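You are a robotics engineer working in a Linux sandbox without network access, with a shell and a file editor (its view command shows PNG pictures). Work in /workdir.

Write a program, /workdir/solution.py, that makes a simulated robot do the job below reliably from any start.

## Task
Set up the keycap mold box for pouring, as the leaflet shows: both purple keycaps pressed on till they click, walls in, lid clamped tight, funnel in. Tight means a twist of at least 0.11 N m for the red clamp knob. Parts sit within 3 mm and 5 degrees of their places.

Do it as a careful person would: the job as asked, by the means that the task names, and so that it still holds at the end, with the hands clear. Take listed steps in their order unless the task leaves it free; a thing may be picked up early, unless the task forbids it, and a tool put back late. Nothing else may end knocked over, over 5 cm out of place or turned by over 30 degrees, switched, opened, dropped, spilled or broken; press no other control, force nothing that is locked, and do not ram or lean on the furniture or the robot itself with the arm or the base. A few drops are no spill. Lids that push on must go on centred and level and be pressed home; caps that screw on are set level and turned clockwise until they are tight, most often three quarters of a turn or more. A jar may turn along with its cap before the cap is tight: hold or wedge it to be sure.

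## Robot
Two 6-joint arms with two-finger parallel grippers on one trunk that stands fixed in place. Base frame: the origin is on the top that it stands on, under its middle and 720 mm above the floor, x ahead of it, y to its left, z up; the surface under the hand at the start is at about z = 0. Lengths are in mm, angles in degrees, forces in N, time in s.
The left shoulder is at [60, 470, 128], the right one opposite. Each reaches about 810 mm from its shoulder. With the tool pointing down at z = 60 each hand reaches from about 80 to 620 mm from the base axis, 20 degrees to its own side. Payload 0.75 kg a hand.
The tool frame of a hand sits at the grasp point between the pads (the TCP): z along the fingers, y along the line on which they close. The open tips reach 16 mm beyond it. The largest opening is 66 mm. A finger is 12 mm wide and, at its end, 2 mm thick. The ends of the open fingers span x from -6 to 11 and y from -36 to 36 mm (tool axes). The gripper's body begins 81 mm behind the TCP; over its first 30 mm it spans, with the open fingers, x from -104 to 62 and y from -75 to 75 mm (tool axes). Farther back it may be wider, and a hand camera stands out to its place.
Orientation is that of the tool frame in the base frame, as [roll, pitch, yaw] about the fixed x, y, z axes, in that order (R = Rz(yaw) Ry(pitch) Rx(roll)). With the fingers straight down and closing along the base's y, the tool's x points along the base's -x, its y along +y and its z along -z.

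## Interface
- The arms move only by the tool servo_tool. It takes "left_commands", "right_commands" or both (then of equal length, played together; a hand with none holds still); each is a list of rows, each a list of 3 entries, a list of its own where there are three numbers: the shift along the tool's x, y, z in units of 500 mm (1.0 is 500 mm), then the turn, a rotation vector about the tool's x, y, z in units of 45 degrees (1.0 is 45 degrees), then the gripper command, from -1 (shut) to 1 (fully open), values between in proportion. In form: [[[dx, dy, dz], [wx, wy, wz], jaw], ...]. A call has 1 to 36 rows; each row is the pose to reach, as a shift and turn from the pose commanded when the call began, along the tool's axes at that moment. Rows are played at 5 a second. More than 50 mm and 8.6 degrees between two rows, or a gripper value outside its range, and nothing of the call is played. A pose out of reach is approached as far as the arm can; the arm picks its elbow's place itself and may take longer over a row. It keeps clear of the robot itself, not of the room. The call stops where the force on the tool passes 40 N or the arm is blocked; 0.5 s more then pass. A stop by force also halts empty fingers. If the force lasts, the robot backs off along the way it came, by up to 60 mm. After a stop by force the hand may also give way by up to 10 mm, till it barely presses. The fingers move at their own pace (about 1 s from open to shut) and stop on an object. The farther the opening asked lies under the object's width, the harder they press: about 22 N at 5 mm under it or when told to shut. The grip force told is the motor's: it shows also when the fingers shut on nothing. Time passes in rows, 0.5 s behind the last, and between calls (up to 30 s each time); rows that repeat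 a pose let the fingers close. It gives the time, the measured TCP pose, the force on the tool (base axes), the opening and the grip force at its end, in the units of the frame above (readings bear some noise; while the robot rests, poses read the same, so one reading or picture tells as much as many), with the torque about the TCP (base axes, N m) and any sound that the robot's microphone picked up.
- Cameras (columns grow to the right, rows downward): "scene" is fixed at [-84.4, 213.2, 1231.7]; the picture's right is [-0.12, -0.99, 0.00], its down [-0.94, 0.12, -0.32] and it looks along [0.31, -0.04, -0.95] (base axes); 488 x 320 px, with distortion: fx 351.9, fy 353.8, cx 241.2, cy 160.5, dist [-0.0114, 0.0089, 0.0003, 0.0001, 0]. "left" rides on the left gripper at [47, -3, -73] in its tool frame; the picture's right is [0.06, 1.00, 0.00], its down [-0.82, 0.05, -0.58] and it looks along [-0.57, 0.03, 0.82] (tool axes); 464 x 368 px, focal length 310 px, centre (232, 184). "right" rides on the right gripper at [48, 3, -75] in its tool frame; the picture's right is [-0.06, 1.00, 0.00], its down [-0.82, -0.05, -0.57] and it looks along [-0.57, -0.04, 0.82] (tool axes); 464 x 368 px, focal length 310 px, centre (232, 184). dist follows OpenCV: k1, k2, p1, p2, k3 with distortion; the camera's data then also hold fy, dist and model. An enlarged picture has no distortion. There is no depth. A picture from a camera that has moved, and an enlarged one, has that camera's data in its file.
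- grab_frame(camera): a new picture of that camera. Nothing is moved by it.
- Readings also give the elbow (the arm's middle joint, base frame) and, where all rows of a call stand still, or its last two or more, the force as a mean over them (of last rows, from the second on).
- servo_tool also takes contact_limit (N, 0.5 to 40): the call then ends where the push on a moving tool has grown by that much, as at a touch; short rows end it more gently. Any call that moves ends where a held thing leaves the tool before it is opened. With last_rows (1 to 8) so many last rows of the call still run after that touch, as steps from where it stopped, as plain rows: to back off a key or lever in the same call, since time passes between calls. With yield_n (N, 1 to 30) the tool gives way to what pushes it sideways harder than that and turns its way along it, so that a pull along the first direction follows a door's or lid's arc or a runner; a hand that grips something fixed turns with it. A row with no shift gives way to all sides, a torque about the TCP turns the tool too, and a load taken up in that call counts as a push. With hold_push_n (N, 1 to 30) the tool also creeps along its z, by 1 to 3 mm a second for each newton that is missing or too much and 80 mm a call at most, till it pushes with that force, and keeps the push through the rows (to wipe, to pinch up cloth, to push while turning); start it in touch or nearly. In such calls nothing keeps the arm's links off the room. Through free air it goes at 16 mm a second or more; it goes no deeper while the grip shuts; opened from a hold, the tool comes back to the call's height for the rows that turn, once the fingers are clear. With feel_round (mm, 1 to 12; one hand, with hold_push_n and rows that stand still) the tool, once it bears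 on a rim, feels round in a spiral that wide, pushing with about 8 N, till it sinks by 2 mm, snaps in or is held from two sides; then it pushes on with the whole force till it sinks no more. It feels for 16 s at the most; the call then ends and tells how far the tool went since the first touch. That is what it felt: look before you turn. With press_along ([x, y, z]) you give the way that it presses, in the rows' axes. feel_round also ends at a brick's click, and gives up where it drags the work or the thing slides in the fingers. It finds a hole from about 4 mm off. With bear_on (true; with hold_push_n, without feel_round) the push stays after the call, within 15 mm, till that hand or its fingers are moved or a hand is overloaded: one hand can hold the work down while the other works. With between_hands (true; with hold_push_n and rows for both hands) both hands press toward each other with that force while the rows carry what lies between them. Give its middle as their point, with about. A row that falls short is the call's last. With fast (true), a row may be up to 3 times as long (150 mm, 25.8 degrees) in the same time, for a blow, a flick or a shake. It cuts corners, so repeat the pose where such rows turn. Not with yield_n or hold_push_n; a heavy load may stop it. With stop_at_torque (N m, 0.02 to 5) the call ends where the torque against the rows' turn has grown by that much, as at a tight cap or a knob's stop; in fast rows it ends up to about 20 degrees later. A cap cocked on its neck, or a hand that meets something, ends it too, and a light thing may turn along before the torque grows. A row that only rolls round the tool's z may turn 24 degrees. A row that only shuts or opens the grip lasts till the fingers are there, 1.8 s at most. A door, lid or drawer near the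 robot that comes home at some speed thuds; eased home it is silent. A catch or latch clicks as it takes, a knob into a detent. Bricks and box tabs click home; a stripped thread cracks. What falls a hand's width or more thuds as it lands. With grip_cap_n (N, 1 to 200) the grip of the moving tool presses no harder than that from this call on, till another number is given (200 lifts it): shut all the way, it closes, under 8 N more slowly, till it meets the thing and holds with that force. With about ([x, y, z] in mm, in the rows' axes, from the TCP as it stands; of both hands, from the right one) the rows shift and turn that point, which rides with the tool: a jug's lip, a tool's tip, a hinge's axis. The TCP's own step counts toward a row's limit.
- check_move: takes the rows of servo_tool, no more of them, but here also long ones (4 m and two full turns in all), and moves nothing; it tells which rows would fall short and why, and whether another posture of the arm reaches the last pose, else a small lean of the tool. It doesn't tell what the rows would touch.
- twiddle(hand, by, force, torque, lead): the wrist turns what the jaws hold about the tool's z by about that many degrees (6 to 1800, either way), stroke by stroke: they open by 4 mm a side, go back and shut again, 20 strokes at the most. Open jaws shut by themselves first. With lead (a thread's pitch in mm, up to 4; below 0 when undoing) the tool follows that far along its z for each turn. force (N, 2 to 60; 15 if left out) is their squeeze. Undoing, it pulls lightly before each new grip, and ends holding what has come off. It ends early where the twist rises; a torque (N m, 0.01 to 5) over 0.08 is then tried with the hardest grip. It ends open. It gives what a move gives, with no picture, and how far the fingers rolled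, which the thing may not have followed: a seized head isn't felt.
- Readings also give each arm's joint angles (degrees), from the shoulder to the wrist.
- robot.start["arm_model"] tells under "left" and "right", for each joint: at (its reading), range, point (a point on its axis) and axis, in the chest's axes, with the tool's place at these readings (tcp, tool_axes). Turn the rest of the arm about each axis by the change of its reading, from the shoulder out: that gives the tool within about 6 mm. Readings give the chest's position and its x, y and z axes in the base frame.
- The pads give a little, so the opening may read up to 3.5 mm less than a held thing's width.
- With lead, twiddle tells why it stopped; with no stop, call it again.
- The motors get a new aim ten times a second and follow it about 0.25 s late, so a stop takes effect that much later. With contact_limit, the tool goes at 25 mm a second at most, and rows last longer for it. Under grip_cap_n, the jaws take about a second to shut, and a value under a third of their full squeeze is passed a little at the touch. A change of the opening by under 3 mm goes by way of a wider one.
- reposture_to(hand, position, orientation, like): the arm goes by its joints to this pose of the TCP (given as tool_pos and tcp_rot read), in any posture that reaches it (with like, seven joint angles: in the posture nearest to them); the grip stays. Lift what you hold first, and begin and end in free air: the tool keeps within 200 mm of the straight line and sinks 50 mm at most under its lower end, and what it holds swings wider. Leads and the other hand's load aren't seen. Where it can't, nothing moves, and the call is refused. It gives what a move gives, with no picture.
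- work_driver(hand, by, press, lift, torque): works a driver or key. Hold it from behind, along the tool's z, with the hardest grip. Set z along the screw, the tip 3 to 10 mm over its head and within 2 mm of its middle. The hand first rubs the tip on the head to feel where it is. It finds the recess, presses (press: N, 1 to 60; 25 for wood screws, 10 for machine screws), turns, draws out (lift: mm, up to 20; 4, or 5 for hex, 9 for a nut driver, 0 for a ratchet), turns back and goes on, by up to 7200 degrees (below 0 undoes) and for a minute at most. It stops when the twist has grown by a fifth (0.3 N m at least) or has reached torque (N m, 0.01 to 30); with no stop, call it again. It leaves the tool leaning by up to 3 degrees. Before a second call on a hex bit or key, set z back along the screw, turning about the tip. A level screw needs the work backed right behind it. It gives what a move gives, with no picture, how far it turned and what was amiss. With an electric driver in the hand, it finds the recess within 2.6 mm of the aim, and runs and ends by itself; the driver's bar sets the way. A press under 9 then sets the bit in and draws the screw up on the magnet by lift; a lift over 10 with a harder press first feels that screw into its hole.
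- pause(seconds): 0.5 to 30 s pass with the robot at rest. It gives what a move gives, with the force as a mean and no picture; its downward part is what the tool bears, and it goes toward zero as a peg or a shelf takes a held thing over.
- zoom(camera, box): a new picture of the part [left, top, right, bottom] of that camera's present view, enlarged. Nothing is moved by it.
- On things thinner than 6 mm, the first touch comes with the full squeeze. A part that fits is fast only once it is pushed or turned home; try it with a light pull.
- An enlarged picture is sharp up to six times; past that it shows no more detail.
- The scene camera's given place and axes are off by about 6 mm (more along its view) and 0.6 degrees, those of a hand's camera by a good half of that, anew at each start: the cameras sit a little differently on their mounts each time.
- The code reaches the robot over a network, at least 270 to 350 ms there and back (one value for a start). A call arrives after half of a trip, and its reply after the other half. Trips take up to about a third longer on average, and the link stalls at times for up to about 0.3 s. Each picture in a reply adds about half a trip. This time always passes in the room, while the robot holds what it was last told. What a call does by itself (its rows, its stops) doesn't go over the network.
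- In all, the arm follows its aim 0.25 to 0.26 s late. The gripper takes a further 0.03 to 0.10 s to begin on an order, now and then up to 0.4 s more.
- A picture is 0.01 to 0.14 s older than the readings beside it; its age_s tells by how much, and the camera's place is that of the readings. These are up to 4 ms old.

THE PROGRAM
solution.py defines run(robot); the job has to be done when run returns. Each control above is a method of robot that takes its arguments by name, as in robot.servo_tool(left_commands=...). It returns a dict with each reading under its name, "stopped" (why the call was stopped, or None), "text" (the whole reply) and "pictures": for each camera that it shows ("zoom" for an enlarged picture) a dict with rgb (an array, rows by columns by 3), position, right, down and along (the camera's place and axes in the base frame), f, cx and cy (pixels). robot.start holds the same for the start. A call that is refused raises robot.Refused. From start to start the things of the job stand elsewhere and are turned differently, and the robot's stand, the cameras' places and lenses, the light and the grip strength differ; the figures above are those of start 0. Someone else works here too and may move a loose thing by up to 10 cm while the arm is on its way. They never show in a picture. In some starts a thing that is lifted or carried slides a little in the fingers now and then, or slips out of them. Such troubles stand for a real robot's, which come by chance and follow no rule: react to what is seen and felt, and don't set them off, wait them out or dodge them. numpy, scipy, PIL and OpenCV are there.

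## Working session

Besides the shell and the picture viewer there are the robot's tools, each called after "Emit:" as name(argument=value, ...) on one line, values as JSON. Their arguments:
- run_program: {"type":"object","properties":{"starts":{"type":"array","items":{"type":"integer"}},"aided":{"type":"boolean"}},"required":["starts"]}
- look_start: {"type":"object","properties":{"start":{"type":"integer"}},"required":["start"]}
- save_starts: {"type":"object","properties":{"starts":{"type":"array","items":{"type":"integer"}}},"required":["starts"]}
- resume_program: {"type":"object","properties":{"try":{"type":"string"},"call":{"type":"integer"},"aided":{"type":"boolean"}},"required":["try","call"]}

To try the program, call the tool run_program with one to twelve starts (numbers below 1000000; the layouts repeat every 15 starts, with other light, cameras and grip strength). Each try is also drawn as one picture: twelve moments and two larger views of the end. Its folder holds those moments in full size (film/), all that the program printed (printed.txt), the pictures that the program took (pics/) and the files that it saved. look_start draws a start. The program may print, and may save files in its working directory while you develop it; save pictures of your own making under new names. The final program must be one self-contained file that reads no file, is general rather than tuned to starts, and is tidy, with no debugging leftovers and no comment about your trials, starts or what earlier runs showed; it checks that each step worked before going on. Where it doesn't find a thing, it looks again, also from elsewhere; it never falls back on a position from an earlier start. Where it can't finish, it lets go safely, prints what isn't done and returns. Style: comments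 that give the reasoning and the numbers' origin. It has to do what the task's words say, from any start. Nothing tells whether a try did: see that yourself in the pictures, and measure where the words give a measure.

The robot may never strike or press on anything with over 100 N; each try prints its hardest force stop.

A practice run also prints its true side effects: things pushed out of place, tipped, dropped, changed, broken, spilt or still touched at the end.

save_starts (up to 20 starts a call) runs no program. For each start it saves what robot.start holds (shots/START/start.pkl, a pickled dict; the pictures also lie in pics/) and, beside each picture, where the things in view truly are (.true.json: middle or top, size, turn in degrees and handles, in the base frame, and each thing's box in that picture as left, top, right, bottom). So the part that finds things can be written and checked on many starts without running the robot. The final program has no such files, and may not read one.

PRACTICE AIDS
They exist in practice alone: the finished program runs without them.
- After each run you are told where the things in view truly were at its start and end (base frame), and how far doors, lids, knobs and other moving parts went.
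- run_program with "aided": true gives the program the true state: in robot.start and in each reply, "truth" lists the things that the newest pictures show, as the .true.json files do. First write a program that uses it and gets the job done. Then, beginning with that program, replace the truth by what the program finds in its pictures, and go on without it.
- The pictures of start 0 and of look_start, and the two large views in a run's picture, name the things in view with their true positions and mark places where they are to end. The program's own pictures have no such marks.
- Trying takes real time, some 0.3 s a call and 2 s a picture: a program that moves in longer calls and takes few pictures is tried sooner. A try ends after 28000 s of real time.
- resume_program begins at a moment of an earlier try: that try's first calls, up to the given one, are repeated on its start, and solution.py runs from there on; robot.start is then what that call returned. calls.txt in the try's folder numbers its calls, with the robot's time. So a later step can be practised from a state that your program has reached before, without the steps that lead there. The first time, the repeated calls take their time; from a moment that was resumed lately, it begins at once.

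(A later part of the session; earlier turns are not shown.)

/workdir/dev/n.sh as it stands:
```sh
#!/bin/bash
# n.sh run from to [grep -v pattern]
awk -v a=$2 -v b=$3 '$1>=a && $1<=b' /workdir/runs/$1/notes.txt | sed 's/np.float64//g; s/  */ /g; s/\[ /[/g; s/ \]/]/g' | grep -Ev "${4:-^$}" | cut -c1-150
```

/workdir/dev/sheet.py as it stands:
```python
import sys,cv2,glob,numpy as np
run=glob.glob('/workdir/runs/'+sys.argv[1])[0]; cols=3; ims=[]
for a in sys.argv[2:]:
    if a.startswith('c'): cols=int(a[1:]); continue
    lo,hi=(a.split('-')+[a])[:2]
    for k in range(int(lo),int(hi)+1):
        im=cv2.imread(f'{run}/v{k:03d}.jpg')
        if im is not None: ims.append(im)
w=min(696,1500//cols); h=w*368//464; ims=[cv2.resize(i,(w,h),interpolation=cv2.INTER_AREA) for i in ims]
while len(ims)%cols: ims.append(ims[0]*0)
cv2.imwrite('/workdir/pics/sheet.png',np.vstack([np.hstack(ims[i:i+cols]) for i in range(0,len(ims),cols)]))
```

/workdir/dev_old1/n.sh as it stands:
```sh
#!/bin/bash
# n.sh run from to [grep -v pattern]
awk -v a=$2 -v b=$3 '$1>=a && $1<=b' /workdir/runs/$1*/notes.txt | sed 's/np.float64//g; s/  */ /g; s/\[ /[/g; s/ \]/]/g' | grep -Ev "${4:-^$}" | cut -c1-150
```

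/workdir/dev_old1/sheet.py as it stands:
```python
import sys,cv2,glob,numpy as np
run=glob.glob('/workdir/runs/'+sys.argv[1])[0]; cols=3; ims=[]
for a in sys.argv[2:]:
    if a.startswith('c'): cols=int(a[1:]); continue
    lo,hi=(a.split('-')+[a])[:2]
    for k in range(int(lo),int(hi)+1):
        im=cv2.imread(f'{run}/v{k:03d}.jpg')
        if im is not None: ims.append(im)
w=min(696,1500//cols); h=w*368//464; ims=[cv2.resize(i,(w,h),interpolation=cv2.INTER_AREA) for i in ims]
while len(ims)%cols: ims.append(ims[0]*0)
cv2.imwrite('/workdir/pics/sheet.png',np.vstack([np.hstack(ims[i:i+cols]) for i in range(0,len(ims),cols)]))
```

```bash
cd /workdir && grep -n "TROUBLE" runs/018_start*/notes.txt | cut -c1-140; dev/n.sh 018_start1 40 140 "free|level|leaning|view |^[0-9]+ v[0-9]+ gauge" | head -70
```

```text
runs/018_start1/notes.txt:103:103 TROUBLE the left arm was stopped on its way (stopped in row 3 (left hand): the held thing left the tool; t
runs/018_start1/notes.txt:111:122 TROUBLE the keycap isn't where it was
runs/018_start1/notes.txt:123:145 TROUBLE the keycap isn't where it was
runs/018_start1/notes.txt:135:168 TROUBLE the keycap isn't where it was
runs/018_start1/notes.txt:147:191 TROUBLE the keycap isn't where it was
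runs/018_start1/notes.txt:159:214 TROUBLE the keycap isn't where it was
runs/018_start1/notes.txt:171:237 TROUBLE the keycap isn't where it was
runs/018_start1/notes.txt:183:260 TROUBLE the keycap isn't where it was
runs/018_start11/notes.txt:410:398 TROUBLE the knob isn't where it was
runs/018_start11/notes.txt:678:775 TROUBLE the mold wasn't where it had been
runs/018_start13/notes.txt:351:338 TROUBLE the knob isn't where it was
runs/018_start5/notes.txt:59:55 TROUBLE the keycap doesn't lie as it seemed
runs/018_start5/notes.txt:132:119 TROUBLE the left arm was stopped on its way (stopped in row 13 (left hand): the held thing left the tool; 
runs/018_start5/notes.txt:149:144 TROUBLE no grasp takes the keycap to its place
runs/018_start5/notes.txt:165:154 TROUBLE no grasp takes the keycap to its place
runs/018_start5/notes.txt:181:164 TROUBLE no grasp takes the keycap to its place
runs/018_start5/notes.txt:197:174 TROUBLE no grasp takes the keycap to its place
runs/018_start5/notes.txt:213:184 TROUBLE no grasp takes the keycap to its place
runs/018_start5/notes.txt:229:194 TROUBLE no grasp takes the keycap to its place
runs/018_start5/notes.txt:245:204 TROUBLE no grasp takes the keycap to its place
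runs/018_start8/notes.txt:183:182 TROUBLE the long wall doesn't lie as it seemed
runs/018_start8/notes.txt:185:187 TROUBLE the long wall isn't where it was
runs/018_start8/notes.txt:428:417 TROUBLE the knob isn't where it was
45 calibrated left [0.54 0.81 0.26 0.42 0.5 1.12 0.53 1.25 0.55 1.09 1.28 0.91 1.11 1.34 0.86 0.43] [array([-0.04, 0.07, 0.58, -0.73, 0.06, 2.29]), ar
45 ===== keycap
47 v017 keycap [(0.68), (0.6)]
48 v018 keycap [(0.79)]
51 v019 keycap [(0.7)]
55 v020 close 0.88
55 pick keycap left 1.5 score 0.88 lean 11.89 tilt 0.11 height -0.96 [-0.02 0.13 -0.92 -0.03 0.13 -0.06]
55 TRUE [433.0, 190.0, 8.0] -163.0 0 est-true [-2.8 2.68 -1.57]
61 at [-0.15 0.53 0.16 0.14 0.09 -0.07]
62 grip 15.8 33.0 [-0.15 0.43 0.26 0.05 0.07 -0.09]
65 in hand 0.82 275 [-0.03 0.09 0.68 -0.21 -0.46 0.6] opening 15.8
65 slid? 0.85 229 [-0.72 0.13 3.19 -0.23 7.56 0.57]
65 v021 held 0.82
65 TRUE rel [66.05 -182.58 63.] yaw -246.0 tilt 1 base [243.0, 150.0, 40.0] 82.0 0 est rel [66.98 -181.73 62.98]
67 in hand 0.91 273 [0.06 0.13 0.39 -0.04 -0.01 0.39] opening 15.8
67 v022 held 0.91
67 TRUE rel [14.14 -0.03 94.] yaw -181.0 tilt 0 base [243.0, 150.0, 40.0] 82.0 0 est rel [14.5 0.52 94.84]
67 v023 located 0.86
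73 in hand 0.88 282 [0.09 0.06 0.37 0.05 -0.25 -0.06] opening 15.8
73 v024 held 0.88
73 TRUE rel [14.14 -0.03 33.] yaw -181.0 tilt 1 base [243.0, 150.0, 40.0] 82.0 0 est rel [13.89 0.55 34.22]
73 v025 located 0.73
73 lined up [1.18 8.23]
79 in hand 0.88 282 [0.15 0.05 0.33 0.06 -0.19 -0.18] opening 15.8
79 v026 held 0.88
79 TRUE rel [15.13 0.11 33.] yaw -181.0 tilt 1 base [243.0, 150.0, 40.0] 82.0 0 est rel [14.97 -0.06 33.9]
79 v027 located 0.75
79 lined up [0.15 8.]
80 HEARD snap
80 down -3 0.0 True [0.63 0.99] [-0.2, 1.1, 16.2]
80 TRUE rel [15.13 0.11 26.] yaw -181.0 tilt 1 base [243.0, 150.0, 40.0] 82.0 0 est rel [15.23 -0.55 26.87]
86 v028 located 0.84
86 in place 0.9 345 [0.06 0.56 -2.99 0.51 -0.42 -0.35]
86 v029 after
86 ===== keycap
88 v030 keycap [(0.76)]
92 v031 close 0.82
92 pick keycap left 9.6 score 0.82 lean 0.09 tilt 0.09 height -1.33 [-0.74 -0.19 -1.06 0.04 0.1 -1.51]
92 TRUE [360.0, 344.0, 15.0] 130.0 0 est-true [-3.5 2.22 -1.93]
98 at [0.26 0.48 0.26 0.01 0.18 0.06]
99 grip 14.7 33.2 [0.26 0.48 0.36 0.01 0.18 0.06]
102 in hand 0.88 190 [0.16 0.03 0.51 -0.12 0. 0.24] opening 14.7
102 v032 held 0.88
102 TRUE rel [209.25 -87.73 67.] yaw 48.0 tilt 1 base [243.0, 150.0, 40.0] 82.0 0 est rel [208.99 -86.25 68.69]
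103 HEARD thud
103 STOP stopped in row 3 (left hand): the held thing left the tool; the commanded pose is now the measured one
103 TROUBLE the left arm was stopped on its way (stopped in row 3 (left hand): the held thing left the tool; the commanded pose is now the measured on
117 v033 where lost
119 v034 keycap [(0.62)]
120 v035 keycap [(0.49)]
122 v036 keycap []
122 TROUBLE the keycap isn't where it was
132 v037 sweep
134 v038 sweep
136 v039 sweep
138 v040 sweep
140 v041 sweep
```

```bash
cd /workdir && for k in 2 4 6 7 8 9 11 12 13 14; do echo "== $k"; grep -E "fine" runs/018_start$k/notes.txt | awk '{printf "%s:%s ", $1, $3} END {print ""}'; done; cat dev/p4_fit.py
```

```text
== 2
617:0.17 618:0.23 619:0.24 659:0.0 660:0.07 661:0.19 662:0.25 663:0.21 680:0.23 681:0.37 
== 4
618:0.17 619:0.07 620:0.01 621:0.09 622:0.15 623:0.25 624:0.24 657:0.07 658:0.1 659:0.17 660:0.13 661:0.16 662:0.22 663:0.33 681:0.19 682:-0.04 683:0.1 684:0.07 685:0.13 686:0.22 687:0.22 
== 6
633:0.19 634:0.22 635:0.26 669:0.09 670:0.14 671:0.17 672:0.19 673:0.19 674:0.27 675:0.27 692:0.21 693:0.28 
== 7
610:0.17 611:0.24 612:0.27 645:0.2 646:0.25 647:0.29 664:0.32 665:0.4 
== 8
616:0.17 617:0.33 618:0.35 653:-0.04 654:0.02 655:0.08 656:0.05 657:0.03 658:0.09 659:0.07 660:0.16 661:0.16 662:0.18 663:0.25 664:0.15 665:0.22 682:0.19 683:0.32 684:0.39 
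== 9
596:0.1 597:0.21 598:0.27 599:0.27 632:0.19 633:0.22 634:0.14 635:0.17 636:0.13 637:0.15 638:0.3 655:-0.02 656:0.1 657:0.15 658:0.36 659:0.46 
== 11
663:0.18 664:0.31 665:0.35 697:0.05 698:0.17 699:0.22 700:0.29 717:0.28 718:0.45 
== 12
704:0.1 705:0.13 706:0.09 707:0.15 708:0.15 709:0.16 710:0.13 711:0.16 712:0.18 713:0.24 714:0.19 715:0.2 716:0.28 751:0.28 752:0.3 769:0.21 770:0.21 771:0.22 
== 13
593:0.28 594:0.33 635:0.28 636:0.29 654:0.26 655:0.36 
== 14
608:0.15 609:0.15 610:0.09 611:0.1 612:0.05 613:0.18 614:0.01 615:0.02 616:0.15 617:0.14 618:0.24 619:0.24 653:0.26 654:0.35 671:0.15 672:0.17 673:0.13 674:0.13 675:0.25 676:0.23 
# ======================================================================================
# Pictures, and fitting a shape's edges to them
# ======================================================================================


class Picture:
    """A picture with its camera's pose (x right, y down, z along the view) and lens."""

    def __init__(self, data, camera=None):
        self.rgb = np.ascontiguousarray(data["rgb"][:, :, :3])
        self.f = float(data["f"])
        # The given centre counts from the picture's corner, array indices from a pixel's middle.
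        self.centre = np.array([data["cx"], data["cy"]], float) - 0.5
        self.size = np.array(self.rgb.shape[1::-1])
        self.camera = given_camera(data) if camera is None else camera
        self.arm = None                     # the arm whose camera took it
        self.blockers = []                  # (shape, pose) of the robot's parts that may stand in front
        self.smooth = cv2.GaussianBlur(self.rgb.astype(np.float32), (0, 0), 0.8)

    @property
    def eye(self):
        return self.camera[:3, 3]

    def seen_from(self, frame):
        """The same picture, with its camera and blockers given in another frame."""
        other = copy.copy(self)
        other.camera = inv(frame) @ self.camera
        other.blockers = [(shape, inv(frame) @ T) for shape, T in self.blockers]
        return other

    def project(self, points):
        c = apply(inv(self.camera), points)
        return c[..., :2] / np.maximum(c[..., 2:], 1.0) * self.f + self.centre

    def ray(self, pixel):
        pixel = np.asarray(pixel, float)
        flat = (pixel - self.centre) / self.f
        return unit(np.concatenate([flat, np.ones_like(flat[..., :1])], -1)) @ self.camera[:3, :3].T

    def on_level(self, pixel, z):
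        """Where the ray through a pixel meets the height z."""
        ray = self.ray(pixel)
        return self.eye + ray * (z - self.eye[2]) / np.minimum(ray[..., 2:], -1e-3)

    def slide(self, T, z):
        """A pose shifted along the line of sight, which the picture hardly tells, to the height z."""
        return pose(T[:3, :3], self.on_level(self.project(T[:3, 3]), z))

    def scale(self, point):
        """Pixels per mm at a point."""
        return self.f / max((np.asarray(point) - self.eye) @ self.camera[:3, 2], 1.0)

    def shows(self, points, border=2, others=()):
        """Which points are inside the frame and not behind the fingers or the other things."""
        points = np.atleast_2d(points)
        pixels = self.project(points)
        seen = np.all((pixels > border) & (pixels < self.size - 1 - border), axis=1)
        for shape, T, margin in [(s, T, 0.7) for s, T in self.blockers] + [(s, T, 0.3) for s, T in others]:
            back = inv(T)
            seen[seen] = ~shape.hides(apply(back, points[seen]), apply(back, self.eye), margin)
        return seen

    def silhouette(self, things, window=None):
        """Which pixels the solids of these (shape, pose) cover, in a window (left, top, right, bottom)."""
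        left, top, right, bottom = (0, 0, *self.size) if window is None else window
        mask = np.zeros((bottom - top, right - left), np.uint8)
        for shape, T in things:
            for hull in shape.hulls:
                pixels = np.clip(self.project(apply(T, hull)) - (left, top), -3e4, 3e4)
                cv2.fillConvexPoly(mask, cv2.convexHull(np.round(8 * pixels).astype(np.int32)), 1, shift=3)
        return mask > 0

    def colours(self, pixels):
        xy = np.asarray(pixels, np.float32)
        flat = xy.reshape(len(xy), -1, 2)
        found = cv2.remap(self.smooth, flat, None, cv2.INTER_LINEAR, borderMode=cv2.BORDER_REPLICATE)
        return found.reshape(xy.shape[:-1] + (3,))


def given_camera(data):
    axes = np.c_[data["right"], data["down"], data["along"]]
    return pose(Rotation.from_matrix(axes).as_matrix(), data["position"])


Paint = collections.namedtuple("Paint", "hue span saturation")


def paint_score(colours, paint):
    """From 0 to 1, how well colours match a paint. Brightness is left out, as the light differs."""
    red, green, blue = np.moveaxis(np.asarray(colours, np.float32), -1, 0)
    high, low = np.maximum(np.maximum(red, green), blue), np.minimum(np.minimum(red, green), blue)
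    hue = np.degrees(np.arctan2(3 ** 0.5 * (green - blue), 2 * red - green - blue))
    return (np.clip(2 - np.abs(wrap(hue - paint.hue)) / paint.span, 0, 1)
            * np.clip(((high - low) / (high + 10) - paint.saturation) / 0.15 + 0.5, 0, 1))


Edges = collections.namedtuple("Edges", "places pixels across tones rim grazed")


def visible_edges(shape, T, picture, others=(), plain=False):
    """The shape's edge points that the picture shows, with their pixels and the outward way across them.

    On a thing of one plain colour, an edge with more of the thing behind it counts as an inner one.
    """
    eye = apply(inv(T), picture.eye)
    places, tangents, outs, tones, rim, grazed = shape.outline(eye)
    keep = picture.shows(apply(T, places), others=others)
    keep[keep] = ~shape.hides(places[keep] + 0.05 * outs[keep], eye)
    places, tangents, outs, tones, rim, grazed = (column[keep] for column in (places, tangents, outs, tones, rim, grazed))
    if plain:
        rim = rim & ~shape.hides(2 * (places + 0.6 * outs) - eye, eye)
    pixels = picture.project(apply(T, places))
    along = unit(picture.project(apply(T, places + 0.1 * tangents)) - pixels)
    across = np.c_[-along[:, 1], along[:, 0]]
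    outward = picture.project(apply(T, places + 0.1 * outs)) - pixels
    across *= np.where(np.sum(across * outward, 1) < 0, -1, 1)[:, None]
    return Edges(places, pixels, across, tones, rim, grazed)


def edge_candidates(picture, edges, reach, paint, count=4):
    """The clearest steps of colour on a line across each edge point: offsets (px) and merits."""
    _, pixels, across, tones, rim, grazed = edges
    reach = int(np.ceil(reach)) + 1
    offsets = np.arange(-reach - 1, reach + 2)
    along = np.c_[-across[:, 1], across[:, 0]]
    line = pixels[:, None] + offsets[None, :, None] * across[:, None]
    colours = sum(picture.colours(line + k * along[:, None]) for k in (-1.2, 0, 1.2)) / 3
    change = (colours[:, 2:] - colours[:, :-2]) / 2
    strength = np.linalg.norm(change, axis=2)
    # Steps are judged against the local brightness, so that black on dark grey counts too.
    contrast = strength / (25 + colours[:, 1:-1].mean(2))
    merit = np.clip((contrast - 0.012) / 0.08, 0, 1) ** 0.7
    merit *= np.where(change.sum(2) * tones[:, None] > 0, 0.15, 1.0)
    if paint is not None:
        # On the outline of a coloured part its colour has to end; a shadow's edge is no good. But
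        # the parts are glossy: at a grazing angle a face mirrors the bench and loses its colour.
        own = np.pad(paint_score(colours, paint), ((0, 0), (2, 2)), "edge")
        inside, outside = own[:, :-6], own[:, 6:]
        ends = np.maximum(2 * (inside - outside), 0.5 * grazed[:, None] * (1 - outside))
        merit *= np.clip(np.where(rim[:, None], ends, 0.6 * np.maximum(inside, outside)), 0.05, 1)
    left, middle, right = strength[:, :-2], strength[:, 1:-1], strength[:, 2:]
    merit = np.where((middle > left) & (middle >= right), merit[:, 1:-1], 0)
    exact = offsets[2:-2] + 0.5 * (left - right) / np.minimum(left - 2 * middle + right, -1e-6)
    best = np.argsort(-merit, axis=1)[:, :count]
    merit = np.take_along_axis(merit, best, 1)
    return np.where(merit > 0, np.take_along_axis(exact, best, 1), 1e3), merit


Fit = collections.namedtuple("Fit", "pose score count weight")


def best_of(fits):
    """The best fit. Of two that score alike, the one that explains more edges is the likelier."""
    return max(fits, key=lambda found: found.score * found.count ** 0.25)


def fit(shape, start, picture, reach, spread=(30, 30, 30, 20, 20, 20), paint=None, others=()):
    """Move a shape from `start` till its edges lie on those of the picture.

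    reach is how far off (mm) the edges may be at first. `spread` (mm and degrees, outer axes)
    tells how far the pose may be from `start`. The score is the share of edge points that found
    their edge, and `weight` is the inverse covariance of the pose.
    """
    T = start.copy()
    stiffness = np.diag(1 / np.r_[spread[:3], np.radians(spread[3:])] ** 2)
    scale = picture.scale(T[:3, 3])
    # An edge is found to about a pixel, but in an enlarged picture the shape's own errors show.
    tolerance = np.clip(shape.rough * scale, 1.3, 12 * shape.rough)
    last = max(2.5, tolerance)
    stages = [reach * scale * 0.55 ** k for k in range(12) if reach * scale * 0.55 ** k > last]
    for pixel_reach in np.minimum(stages + [last, last], 80):
        edges = visible_edges(shape, T, picture, others, paint is not None)
        places, pixels, across = edges[:3]
        if len(places) < 12:
            return Fit(T, 0.0, len(places), stiffness)
        offsets, merit = edge_candidates(picture, edges, pixel_reach, paint)
        # Neighbouring points err alike, so eight count as one. Inner edges are rounded and
        # shaded, so they count less than the outline.
        trust = np.where(edges.rim, 1.0, 0.4) / 8
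        for sigma in np.array([0.6, 0.5, 0.4, 0.3]) * pixel_reach:
            points = apply(T, places)
            now = picture.project(points)
            miss = offsets - np.sum((now - pixels) * across, 1)[:, None]
            belief = merit * np.exp(-0.5 * (miss / sigma) ** 2)
            belief /= belief.sum(1, keepdims=True) + 0.15
            depth = (points - picture.eye) @ picture.camera[:3, 2]
            flat = np.sum((now - picture.centre) * across, 1)
            slope = np.c_[picture.f * across, -flat] / depth[:, None] @ picture.camera[:3, :3].T
            J = np.c_[slope, np.cross(points - T[:3, 3], slope)]
            weight = stiffness + J.T @ (J * (trust * belief.sum(1))[:, None]) / sigma ** 2
            pull = stiffness @ difference(start, T) + J.T @ (trust * np.sum(belief * miss, 1)) / sigma ** 2
            T = nudge(T, np.linalg.solve(weight, pull))
    hits = np.any((np.abs(miss) < tolerance) & (merit > 0.15), axis=1)
    return Fit(T, float(trust @ hits / trust.sum()), len(places), weight)
```

```bash
cd /workdir && ls runs/018_start4 | grep -v "^v[0-9]" ; cat runs/018_start4/printed.txt | head; tail -5 runs/018_start4/calls.txt; dev/n.sh 018_start4 600 720 "located|v[0-9]{3}"; python3 - <<'E'
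import pickle
L=pickle.load(open('/workdir/runs/018_start4/log.pkl','rb'))
for l in L:
    if l['n']==687: print(l['r'].get('truth')); print(l['r']['text'][:1500])
E
```

```text
calls.txt
film
film.png
log.pkl
notes.txt
pics
printed.txt
solution.py
The mold box is ready for pouring.
738 1421.9 s servo_tool
739 1423.5 s servo_tool
740 1425.7 s servo_tool
741 1426.0 s grab_frame
742 1434.9 s servo_tool
600 gripped 24.7 [-0.31 0.73 -0.11 0.17 0.11 -0.01]
603 STOP stopped in row 8 (left hand): the torque grew by the amount asked; the commanded pose is now the measured one
603 stroke 234.45 False -0.17 24.6 -0.4
603 TRUE rel [68.36 -0.15 61.] yaw -40.0 tilt 0 base [307.0, 125.0, 40.0] 6.0 0 est rel [68.24 0.55 60.7]
608 in place 0.89 255 [0.26 -0.55 -1.16 0.52 0.44 0.]
608 knob 0 left -160 160 -1.16 [(2083.5919136841762), (1849.2093882084723)]
616 gripped 24.5 [0.2 0.82 1.42 0.15 0.03 -0.11]
618 fine 0.17 -1.15 5.0
619 fine 0.07 -0.49 0.7
620 fine 0.01 -0.09 0.1
621 fine 0.09 -0.69 8.5
622 fine 0.15 -1.15 1.0
623 fine 0.25 -1.39 1.2
624 fine 0.24 -1.69 3.2
624 TRUE rel [67.36 -0.04 61.] yaw -41.0 tilt 0 base [308.0, 125.0, 40.0] 6.0 0 est rel [69.33 0.34 62.29]
630 in place 1.0 165 [0.72 -0.54 -0.5 0.49 0.68 0.]
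632 in place 0.89 255 [0.75 -0.97 -0.59 0.72 -0.54 -0.]
632 knob 1 left -160 160 -0.59 [(2095.774806074396), (1849.2093882084723)]
640 gripped 25.0 [-0.35 0.27 -0.1 -0.15 -0.05 0.15]
643 STOP stopped in row 13 (left hand): the torque grew by the amount asked; the commanded pose is now the measured one
643 stroke 286.24 False -0.23 23.7 1.5
643 TRUE rel [-68.26 -0.05 61.] yaw 172.0 tilt 0 base [307.0, 126.0, 40.0] 5.0 0 est rel [-69.12 0.99 60.52]
648 in place 0.85 254 [0.67 -0.93 -1.11 0.79 -0.66 -0.]
648 knob 1 left -160 160 -1.11 [(2095.774806074396), (2135.453251070894)]
655 gripped 24.2 [-0.72 -0.71 -0.14 -0.06 0.3 -0.27]
657 fine 0.07 -1.19 4.9
658 fine 0.1 -0.96 4.7
659 fine 0.17 -0.89 7.6
660 fine 0.13 -0.91 4.4
661 fine 0.16 -1.21 2.5
662 fine 0.22 -1.13 2.6
663 fine 0.33 -1.76 1.1
663 TRUE rel [-68.18 0.95 61.] yaw 171.0 tilt 0 base [307.0, 126.0, 40.0] 5.0 0 est rel [-68.63 -0.86 60.16]
669 in place 1.0 165 [0.34 -0.83 -1.07 0.76 0.33 0.]
671 in place 0.92 255 [0.3 -0.66 -1.1 0.49 0.17 -0.]
671 knob 0 left -160 160 -1.1 [(2095.774806074396), (2147.5857703175398)]
679 gripped 24.9 [1.23 0.35 0.6 0.12 -0.05 -0.]
681 fine 0.19 -1.46 5.8
682 fine -0.04 -0.38 4.4
683 fine 0.1 -1.2 5.9
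684 fine 0.07 -1.05 1.0
685 fine 0.13 -1.19 0.3
686 fine 0.22 -1.89 -1.0
687 fine 0.22 -2.1 0.6
687 TRUE rel [68.18 0.24 61.] yaw -42.0 tilt 0 base [307.0, 128.0, 40.0] 4.0 0 est rel [71.24 -0.34 61.]
693 in place 1.0 165 [0.69 -0.57 -0.33 0.52 0.66 0.]
693 ===== funnel
695 free 0.89 378 [0.99 -0.5 -2.7 0.1 -0.86 -5.02] tilt 3.36 z 0.76
695 level 0.0 0.79 [-0.73 0.42 -3.51 3.27 -0.43 -120.17] z -0.05
695 leaning 0.88 [1.98 -1.19 -3.2 -0.35 -2.42 -11.39] tilt 4.92
699 free 0.97 432 [-0.35 -0.08 -0.2 -0.13 0.17 0.01] tilt 0.22 z -0.25
699 level 0.0 0.97 [-0.33 0.08 0.01 0.04 -0.02 -95.02] z -0.04
699 leaning 0.98 [-0.38 -0.01 0.02 -0.12 0.14 -2.5] tilt 0.2
699 pick funnel left 0.2 score 0.97 lean 0.05 tilt 0.05 height -0.05 [-0.5 -0.07 0. 0.01 0.07 -5.02]
699 TRUE [151.0, 148.0, 21.0] -165.0 0 est-true [-3.04 0.08 -0.04]
705 at [-0.55 -0.48 -0.01 -0.15 -0.05 -0.09]
706 grip 39.3 32.5 [0.35 -0.47 0.17 -0.2 -0.17 -0.19]
709 in hand 0.98 396 [-0.83 -0.2 0.03 0.3 0.09 -0.01] opening 39.3
709 TRUE rel [-153.66 33.52 74.] yaw -170.0 tilt 1 base [307.0, 128.0, 40.0] 5.0 0 est rel [-152.45 30.6 75.26]
711 in hand 0.95 397 [-0.86 -0.13 0.13 0.12 0.13 -0.] opening 39.3
711 TRUE rel [-1.64 4.16 104.] yaw -165.0 tilt 0 base [307.0, 128.0, 40.0] 5.0 0 est rel [-0.2 3. 104.64]
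717 in hand 0.95 397 [-0.86 -0.13 0.14 0.14 0.14 -0.] opening 39.3
717 TRUE rel [-2.73 3.25 79.] yaw -165.0 tilt 3 base [307.0, 128.0, 40.0] 5.0 0 est rel [-1.11 0.41 78.84]
717 lined up [1.06 14.74]
[{'name': 'mold box base', 'centre': [307.0, 128.0, 40.0], 'size': [164.0, 90.0, 66.0], 'yaw': 4.0, 'tilt': 0, 'foot_top_z': [7.0, 73.0]}, {'name': 'long mold wall', 'centre': [308.0, 104.0, 38.0], 'size': [81.0, 5.0, 34.0], 'yaw': -176.0, 'tilt': 0, 'foot_top_z': [21.0, 55.0]}, {'name': 'short mold wall', 'centre': [263.0, 124.0, 38.0], 'size': [41.0, 5.0, 34.0], 'yaw': -86.0, 'tilt': 0, 'foot_top_z': [21.0, 55.0]}, {'name': 'long mold wall', 'centre': [305.0, 151.0, 38.0], 'size': [81.0, 5.0, 34.0], 'yaw': -176.0, 'tilt': 0, 'foot_top_z': [21.0, 55.0]}, {'name': 'short mold wall', 'centre': [351.0, 131.0, 38.0], 'size': [41.0, 5.0, 34.0], 'yaw': -86.0, 'tilt': 0, 'foot_top_z': [21.0, 55.0]}, {'name': 'white mold lid', 'centre': [306.0, 129.0, 58.0], 'size': [158.0, 56.0, 6.0], 'yaw': 4.0, 'tilt': 0, 'foot_top_z': [55.0, 61.0]}, {'name': 'yellow pouring funnel', 'centre': [151.0, 148.0, 21.0], 'size': [42.0, 42.0, 42.0], 'yaw': -165.0, 'tilt': 0, 'foot_top_z': [0.0, 42.0]}, {'name': 'purple master keycap', 'centre': [292.0, 126.0, 33.0], 'size': [18.0, 18.0, 15.0], 'yaw': 4.0, 'tilt': 0, 'foot_top_z': [25.0, 40.0]}, {'name': 'red clamp knob', 'centre': [239.0, 123.0, 68.0], 'size': [26.0, 25.0, 14.0], 'yaw': 175.0, 'tilt': 0, 'foot_top_z': [61.0, 75.0]}, {'name': 'purple master keycap', 'centre': [322.0, 129.0, 33.0], 'size': [18.0, 18.0, 15.0], 'yaw': 4.0, 'tilt': 0, 'foot_top_z': [25.0, 40.0]}, {'name': 'red clamp knob', 'centre': [375.0, 133.0, 68.0], 'size': [26.0, 25.0, 14.0], 'yaw': -38.0, 'tilt': 0, 'foot_top_z': [61.0, 75.0]}, {'name': 'mold box kit board', 'centre':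 [275.0, 139.0, 11.0], 'size': [600.0, 220.0, 21.0], 'yaw': -90.0, 'tilt': 0, 'foot_top_z': [0.0, 21.0]}, {'name': 'leaflet', 'centre': [549.0, 447.0, 133.0], 'size': [420.0, 193.0, 265.0], 'yaw': -88.0, 'tilt': 0, 'foot_top_z': [0.0, 265.0]}]
time: 1330.3
left_tool_pos: [376.6, 129.2, 85.2]
left_tcp_rot: [179.3, -2.1, -5.1]
left_wrist_force: [4.4, -4.8, 0.6]
left_torque: [0.13, 0.25, 0.22]
left_gripper_width: 23.8
left_grip_force: 32.9
left_joint angles: [47.5, 23.3, 0.0, 85.2, -1.0, 69.4, -137.3]
left_elbow: [177.2, 344.1, 380.9]
right_tool_pos: [248.2, -745.1, 298.7]
right_tcp_rot: [-179.5, -0.2, 121.4]
right_wrist_force: [0.4, -0.1, 0.6]
right_torque: [0.01, -0.01, 0.0]
right_gripper_width: 65.8
right_grip_force: 0.1
right_joint angles: [-55.3, -3.4, 0.0, 80.4, -0.5, 103.2, 3.1]
right_elbow: [84.8, -505.8, 430.0]
left joints allow a turn about the tool's z of: [30.0, -310.0]
chest position: [0.0, 0.1, 128.0]
chest axes: [[1.0, 0.0, 0.0], [0.0, 1.0, 0.0], [0.0, 0.0, 1.0]]
```

```bash
cd /workdir && cat dev/p3_models.py; python3 dev/sheet.py 018_start1 30-38 c3
```

```text
# ======================================================================================
# The kit and the hand. Sizes were measured by fitting these shapes to enlarged pictures.
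# A thing's origin is the middle of its underside, x along its length, z up.
# ======================================================================================

PLATE_TOP, PEDESTAL_TOP, POST_TOP, STUD_TOP = 14.0, 17.6, 47.0, 66.0
STUD_X, STEM_X = 68.0, 15.0
WALL_HEIGHT, LID_THICKNESS, KNOB_HEIGHT, FUNNEL_HEIGHT = 34.0, 6.0, 14.0, 42.0
THREAD = 5.85       # a knob slips over its stud till it is this far above the lid; the pitch is 1 mm
BOARD_TOP, RAIL_TOP, BOARD_HALF = 7.0, 15.0, np.array([300.0, 110.0])
RAILS = np.array([203.0, 40.0])     # the middle between the lid's two rails, on the board


def base_shape():
    s = Shape(1.2)
    s.box(81, 44.7, 1.4, PLATE_TOP, bevel=1.3)
    x0, x1, x2, x3 = 36.2, 41.05, 47.0, 51.8    # each post is an L round a small pillar,
    y0, y1, y2, y3 = 16.15, 21.0, 27.0, 31.85   # with a slot 6 wide on two sides of it
    for a in (1, -1):
        s.box(6.4, 6.4, PLATE_TOP - 0.3, PEDESTAL_TOP, at=(a * STEM_X, 0), bevel=0.3, tone=1)
        stud = (a * STUD_X, 0)
        s.lathe([(2.95, PLATE_TOP), (2.95, STUD_TOP - 1)], at=stud)
        s.ring(1.95, STUD_TOP, (0, 1), (1, 1), at=stud)
        s.ring(2.95, STUD_TOP - 1, (1, 0), (1, 1), at=stud)
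        s.ring(2.95, PLATE_TOP, (1, 0), (0, -1), at=stud)
        for b in (1, -1):
            for plan in ([(x3, y3), (x0, y3), (x0, y2), (x1, y2), (x1, y1), (x2, y1), (x2, y0), (x3, y0)],
                         [(x0, y0), (x1, y0), (x1, y1), (x0, y1)]):
                plan = [(a * x, b * y) for x, y in plan][::a * b]
                s.prism([(x, y, PLATE_TOP) for x, y in plan], [(x, y, POST_TOP) for x, y in plan],
                        tone=-1, convex=False)
            for xa, xb, ya, yb in ((x0, x1, y0, y1), (x0, x3, y2, y3), (x2, x3, y0, y3), (x1, x3, y1, y3)):
                s.block((a * xa, b * ya, PLATE_TOP), (a * xb, b * yb, POST_TOP))
    return s


def keycap_shape():
    s = Shape(0.5)
    s.prism(rectangle(8.95, 8.95, 0), rectangle(7.65, 7.65, 8.4))
    s.ring(6.15, 8.4, (1, 0.3), (0, -1))
    slopes = np.radians([0, 22.5, 45, 67.5, 89])
    s.lathe(np.c_[6.15 * np.cos(slopes), 8.4 + 6.35 * np.sin(slopes)])
    return s


def wall_shape(length):
    s = Shape(2.0, least=20)
    s.prism(rectangle(length / 2, 2.5, 0), rectangle(length / 2, 2.5, WALL_HEIGHT - 1.2),
            rectangle(length / 2 - 1.2, 1.3, WALL_HEIGHT))
    return s


def lid_shape():
    s = Shape(1.0)
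    s.box(79.4, 28.2, 0, LID_THICKNESS, bevel=0.3)
    for x, radius in ((STUD_X, 3.3), (-STUD_X, 3.3), (30, 1.4), (-30, 1.4), (0, 6.65)):
        s.ring(radius, LID_THICKNESS, (0, 1), (-1, 0), at=(x, 0))
    return s


def knob_shape():
    s = Shape(0.6, rough=0.5)       # its side is fluted
    s.lathe([(12.65, 1.8), (12.65, KNOB_HEIGHT - 0.6)])
    s.block((-7, -7, 0), (7, 7, 1.8))       # the collar that it stands on
    s.ring(12.6, 1.8, (1, 0), (0, -1))
    s.ring(12.5, KNOB_HEIGHT, (1, 0), (0, 1))
    s.ring(3.4, KNOB_HEIGHT, (0, 1), (-1, 0))
    return s


def knob_room():
    """All that a knob takes up on its way down the thread, without edges."""
    s = Shape()
    s.solid(np.vstack([knob_shape().corners + height * EZ for height in (0, THREAD)]))
    return s


def funnel_shape():
    s = Shape(0.8)
    s.lathe([(5.2, 0), (5.2, 11)])
    s.lathe([(12, 11), (12, 13), (21, 30), (21, FUNNEL_HEIGHT)], solid=False)
    section = [(4.2, 11), (12, 11), (12, 13), (21, 30), (21, FUNNEL_HEIGHT), (20.3, FUNNEL_HEIGHT), (4.2, 15)]
    for start in range(0, 360, 30):         # the bowl is hollow, so it is made of wedges
        s.solid(np.array([apply(turn(EZ, start + side), (r, 0, z)) for side in (0, 30) for r, z in section]))
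    s.ring(5.2, 0, (1, 0), (0, -1))
    s.ring(12, 11, (1, 0), (0, -1))
    s.ring(4, 15, (-1, 0), (-1, 1))
    s.ring(21, 30, (1, 0), (1, -0.5))
    s.ring(21, FUNNEL_HEIGHT, (1, 0), (0, 1))
    s.ring(19.5, FUNNEL_HEIGHT, (0, 1), (-1, 0))
    return s


def board_shape():
    """The kit's board, with the walls' two racks, the lid's two rails and the funnel's ring."""
    s = Shape(3.0)
    s.box(*BOARD_HALF, 0, BOARD_TOP)
    for y in (5, 60):
        for side in (1, -1):
            s.box(81, 3.5, BOARD_TOP, 17, at=(-197, y + 6.5 * side))
    for x in (-42, 42):
        s.box(4, 40, BOARD_TOP, RAIL_TOP, at=RAILS + (x, 0))
    s.lathe([(17, BOARD_TOP), (17, 21)], at=(263, -60))
    s.ring(17, 21, (1, 0), (0, 1), at=(263, -60))
    return s


def leaflet_shape():
    """A sheet that leans back on its stand, facing -y: its outline, its grid and its dark last panel."""
    s = Shape(4.0)
    face = shift(y=-96) @ turn(EX, 62)
    strokes = [((x, 0), (x, 302)) for x in (-210, 210)] + [((-210, y), (210, y)) for y in (0, 302)]
    strokes += [((x, 9), (x, 275)) for x in (-201, -67, 67, 201)] + [((-201, y), (201, y)) for y in (9, 98, 186, 275)]
    strokes += [((x, 12), (x, 82)) for x in (73, 196)] + [((73, y), (196, y)) for y in (12, 82)]
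    for a, b in strokes:
        s.edge(apply(face, (*a, 0)), apply(face, (*b, 0)), face[:3, 2], face[:3, 2])
    s.solid(np.array([(x, y, z) for x in (-210, 210) for y, z in ((-95, 0), (47, 266), (97, 0))], float))
    return s


def trunk_shape():
    """The robot's mast, which leans back, and the feet of its arms, in the base frame."""
    s = Shape()
    s.lathe([(55, 0), (55, 60)])
    s.lathe([(38, 60), (38, 110)])
    s.solid(np.array([apply(turn(EZ, a), (26, 0, 0)) + end
                      for a in range(0, 360, 45) for end in ((0, 0, 90), (-170, 0, 560))]))
    for y in (470, -470):
        s.lathe([(104, 0), (104, 19)], at=(60, y))
        s.lathe([(76, 19), (76, 190)], at=(60, y))
    return s


OPEN = 66.0
# A finger from its tip back: z, least and most x, and its inner and outer face beyond the jaws' gap.
FINGER = [(16, -1.8, 8.0, 0.0, 1.8), (-40, -22.4, 19.6, 5.7, 26.4), (-48, -26, 28.5, 5.4, 42), (-81, -32, 28.5, 5.4, 42)]
TIP_X, TIP_Z = 3.1, 16.0


@functools.lru_cache(maxsize=None)
def hand_shape(opening):
    """The hand in its tool frame, with those edges of the fingers that its own camera sees sharply."""
    s = Shape(0.7)
    for side in (1, -1):
        def at(x, beyond, z):
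            return x, side * (opening / 2 + beyond), z
        s.edge(at(7.93, -0.03, 16), at(-1.72, -0.06, 16), EZ, -side * EY, tone=-1)
        s.edge(at(-1.72, -0.06, 16), at(-18.67, 4.68, -30), (-1, 0, 0.3), -side * EY, tone=-1)
        s.edge(at(8.1, 1.76, 16), at(14.29, 15.41, -15), (1, 0, 0.2), (-0.2, side, 0.4), tone=-1)
        for pair in zip(FINGER, FINGER[1:]):
            s.solid(np.array([at(x, beyond, row[0]) for row in pair for x in row[1:3] for beyond in row[3:]]))
    return s


@functools.lru_cache(maxsize=None)
def finger_points(opening):
    """Points along the fingers' edges, closest together at the tips."""
    z, *bounds = np.array(FINGER, float)[::-1].T
    points = []
    for level in [*range(16, -24, -2), *range(-24, -81, -4)]:
        x0, x1, inner, outer = (np.interp(level, z, bound) for bound in bounds)
        points += itertools.product(np.linspace(x0, x1, 5 if level == TIP_Z else 2),
                                    [side * (opening / 2 + beyond) for side in (1, -1) for beyond in (inner, outer)], [level])
    return np.array(points, float)


# The gripper's body as the task gives it, continued up to the wrist, and room for the camera.
BODY_POINTS = np.array([*itertools.product(np.linspace(-104, 62, 12), np.linspace(-75, 75, 11), [-81]),
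                        *itertools.product(np.linspace(-104, 62, 6), np.linspace(-75, 75, 6), [-111]),
                        *itertools.product(np.linspace(-60, 60, 4), np.linspace(-60, 60, 4), [-160, -220]),
                        *itertools.product([35, 60], [-15, 15], [-68])], float)
```

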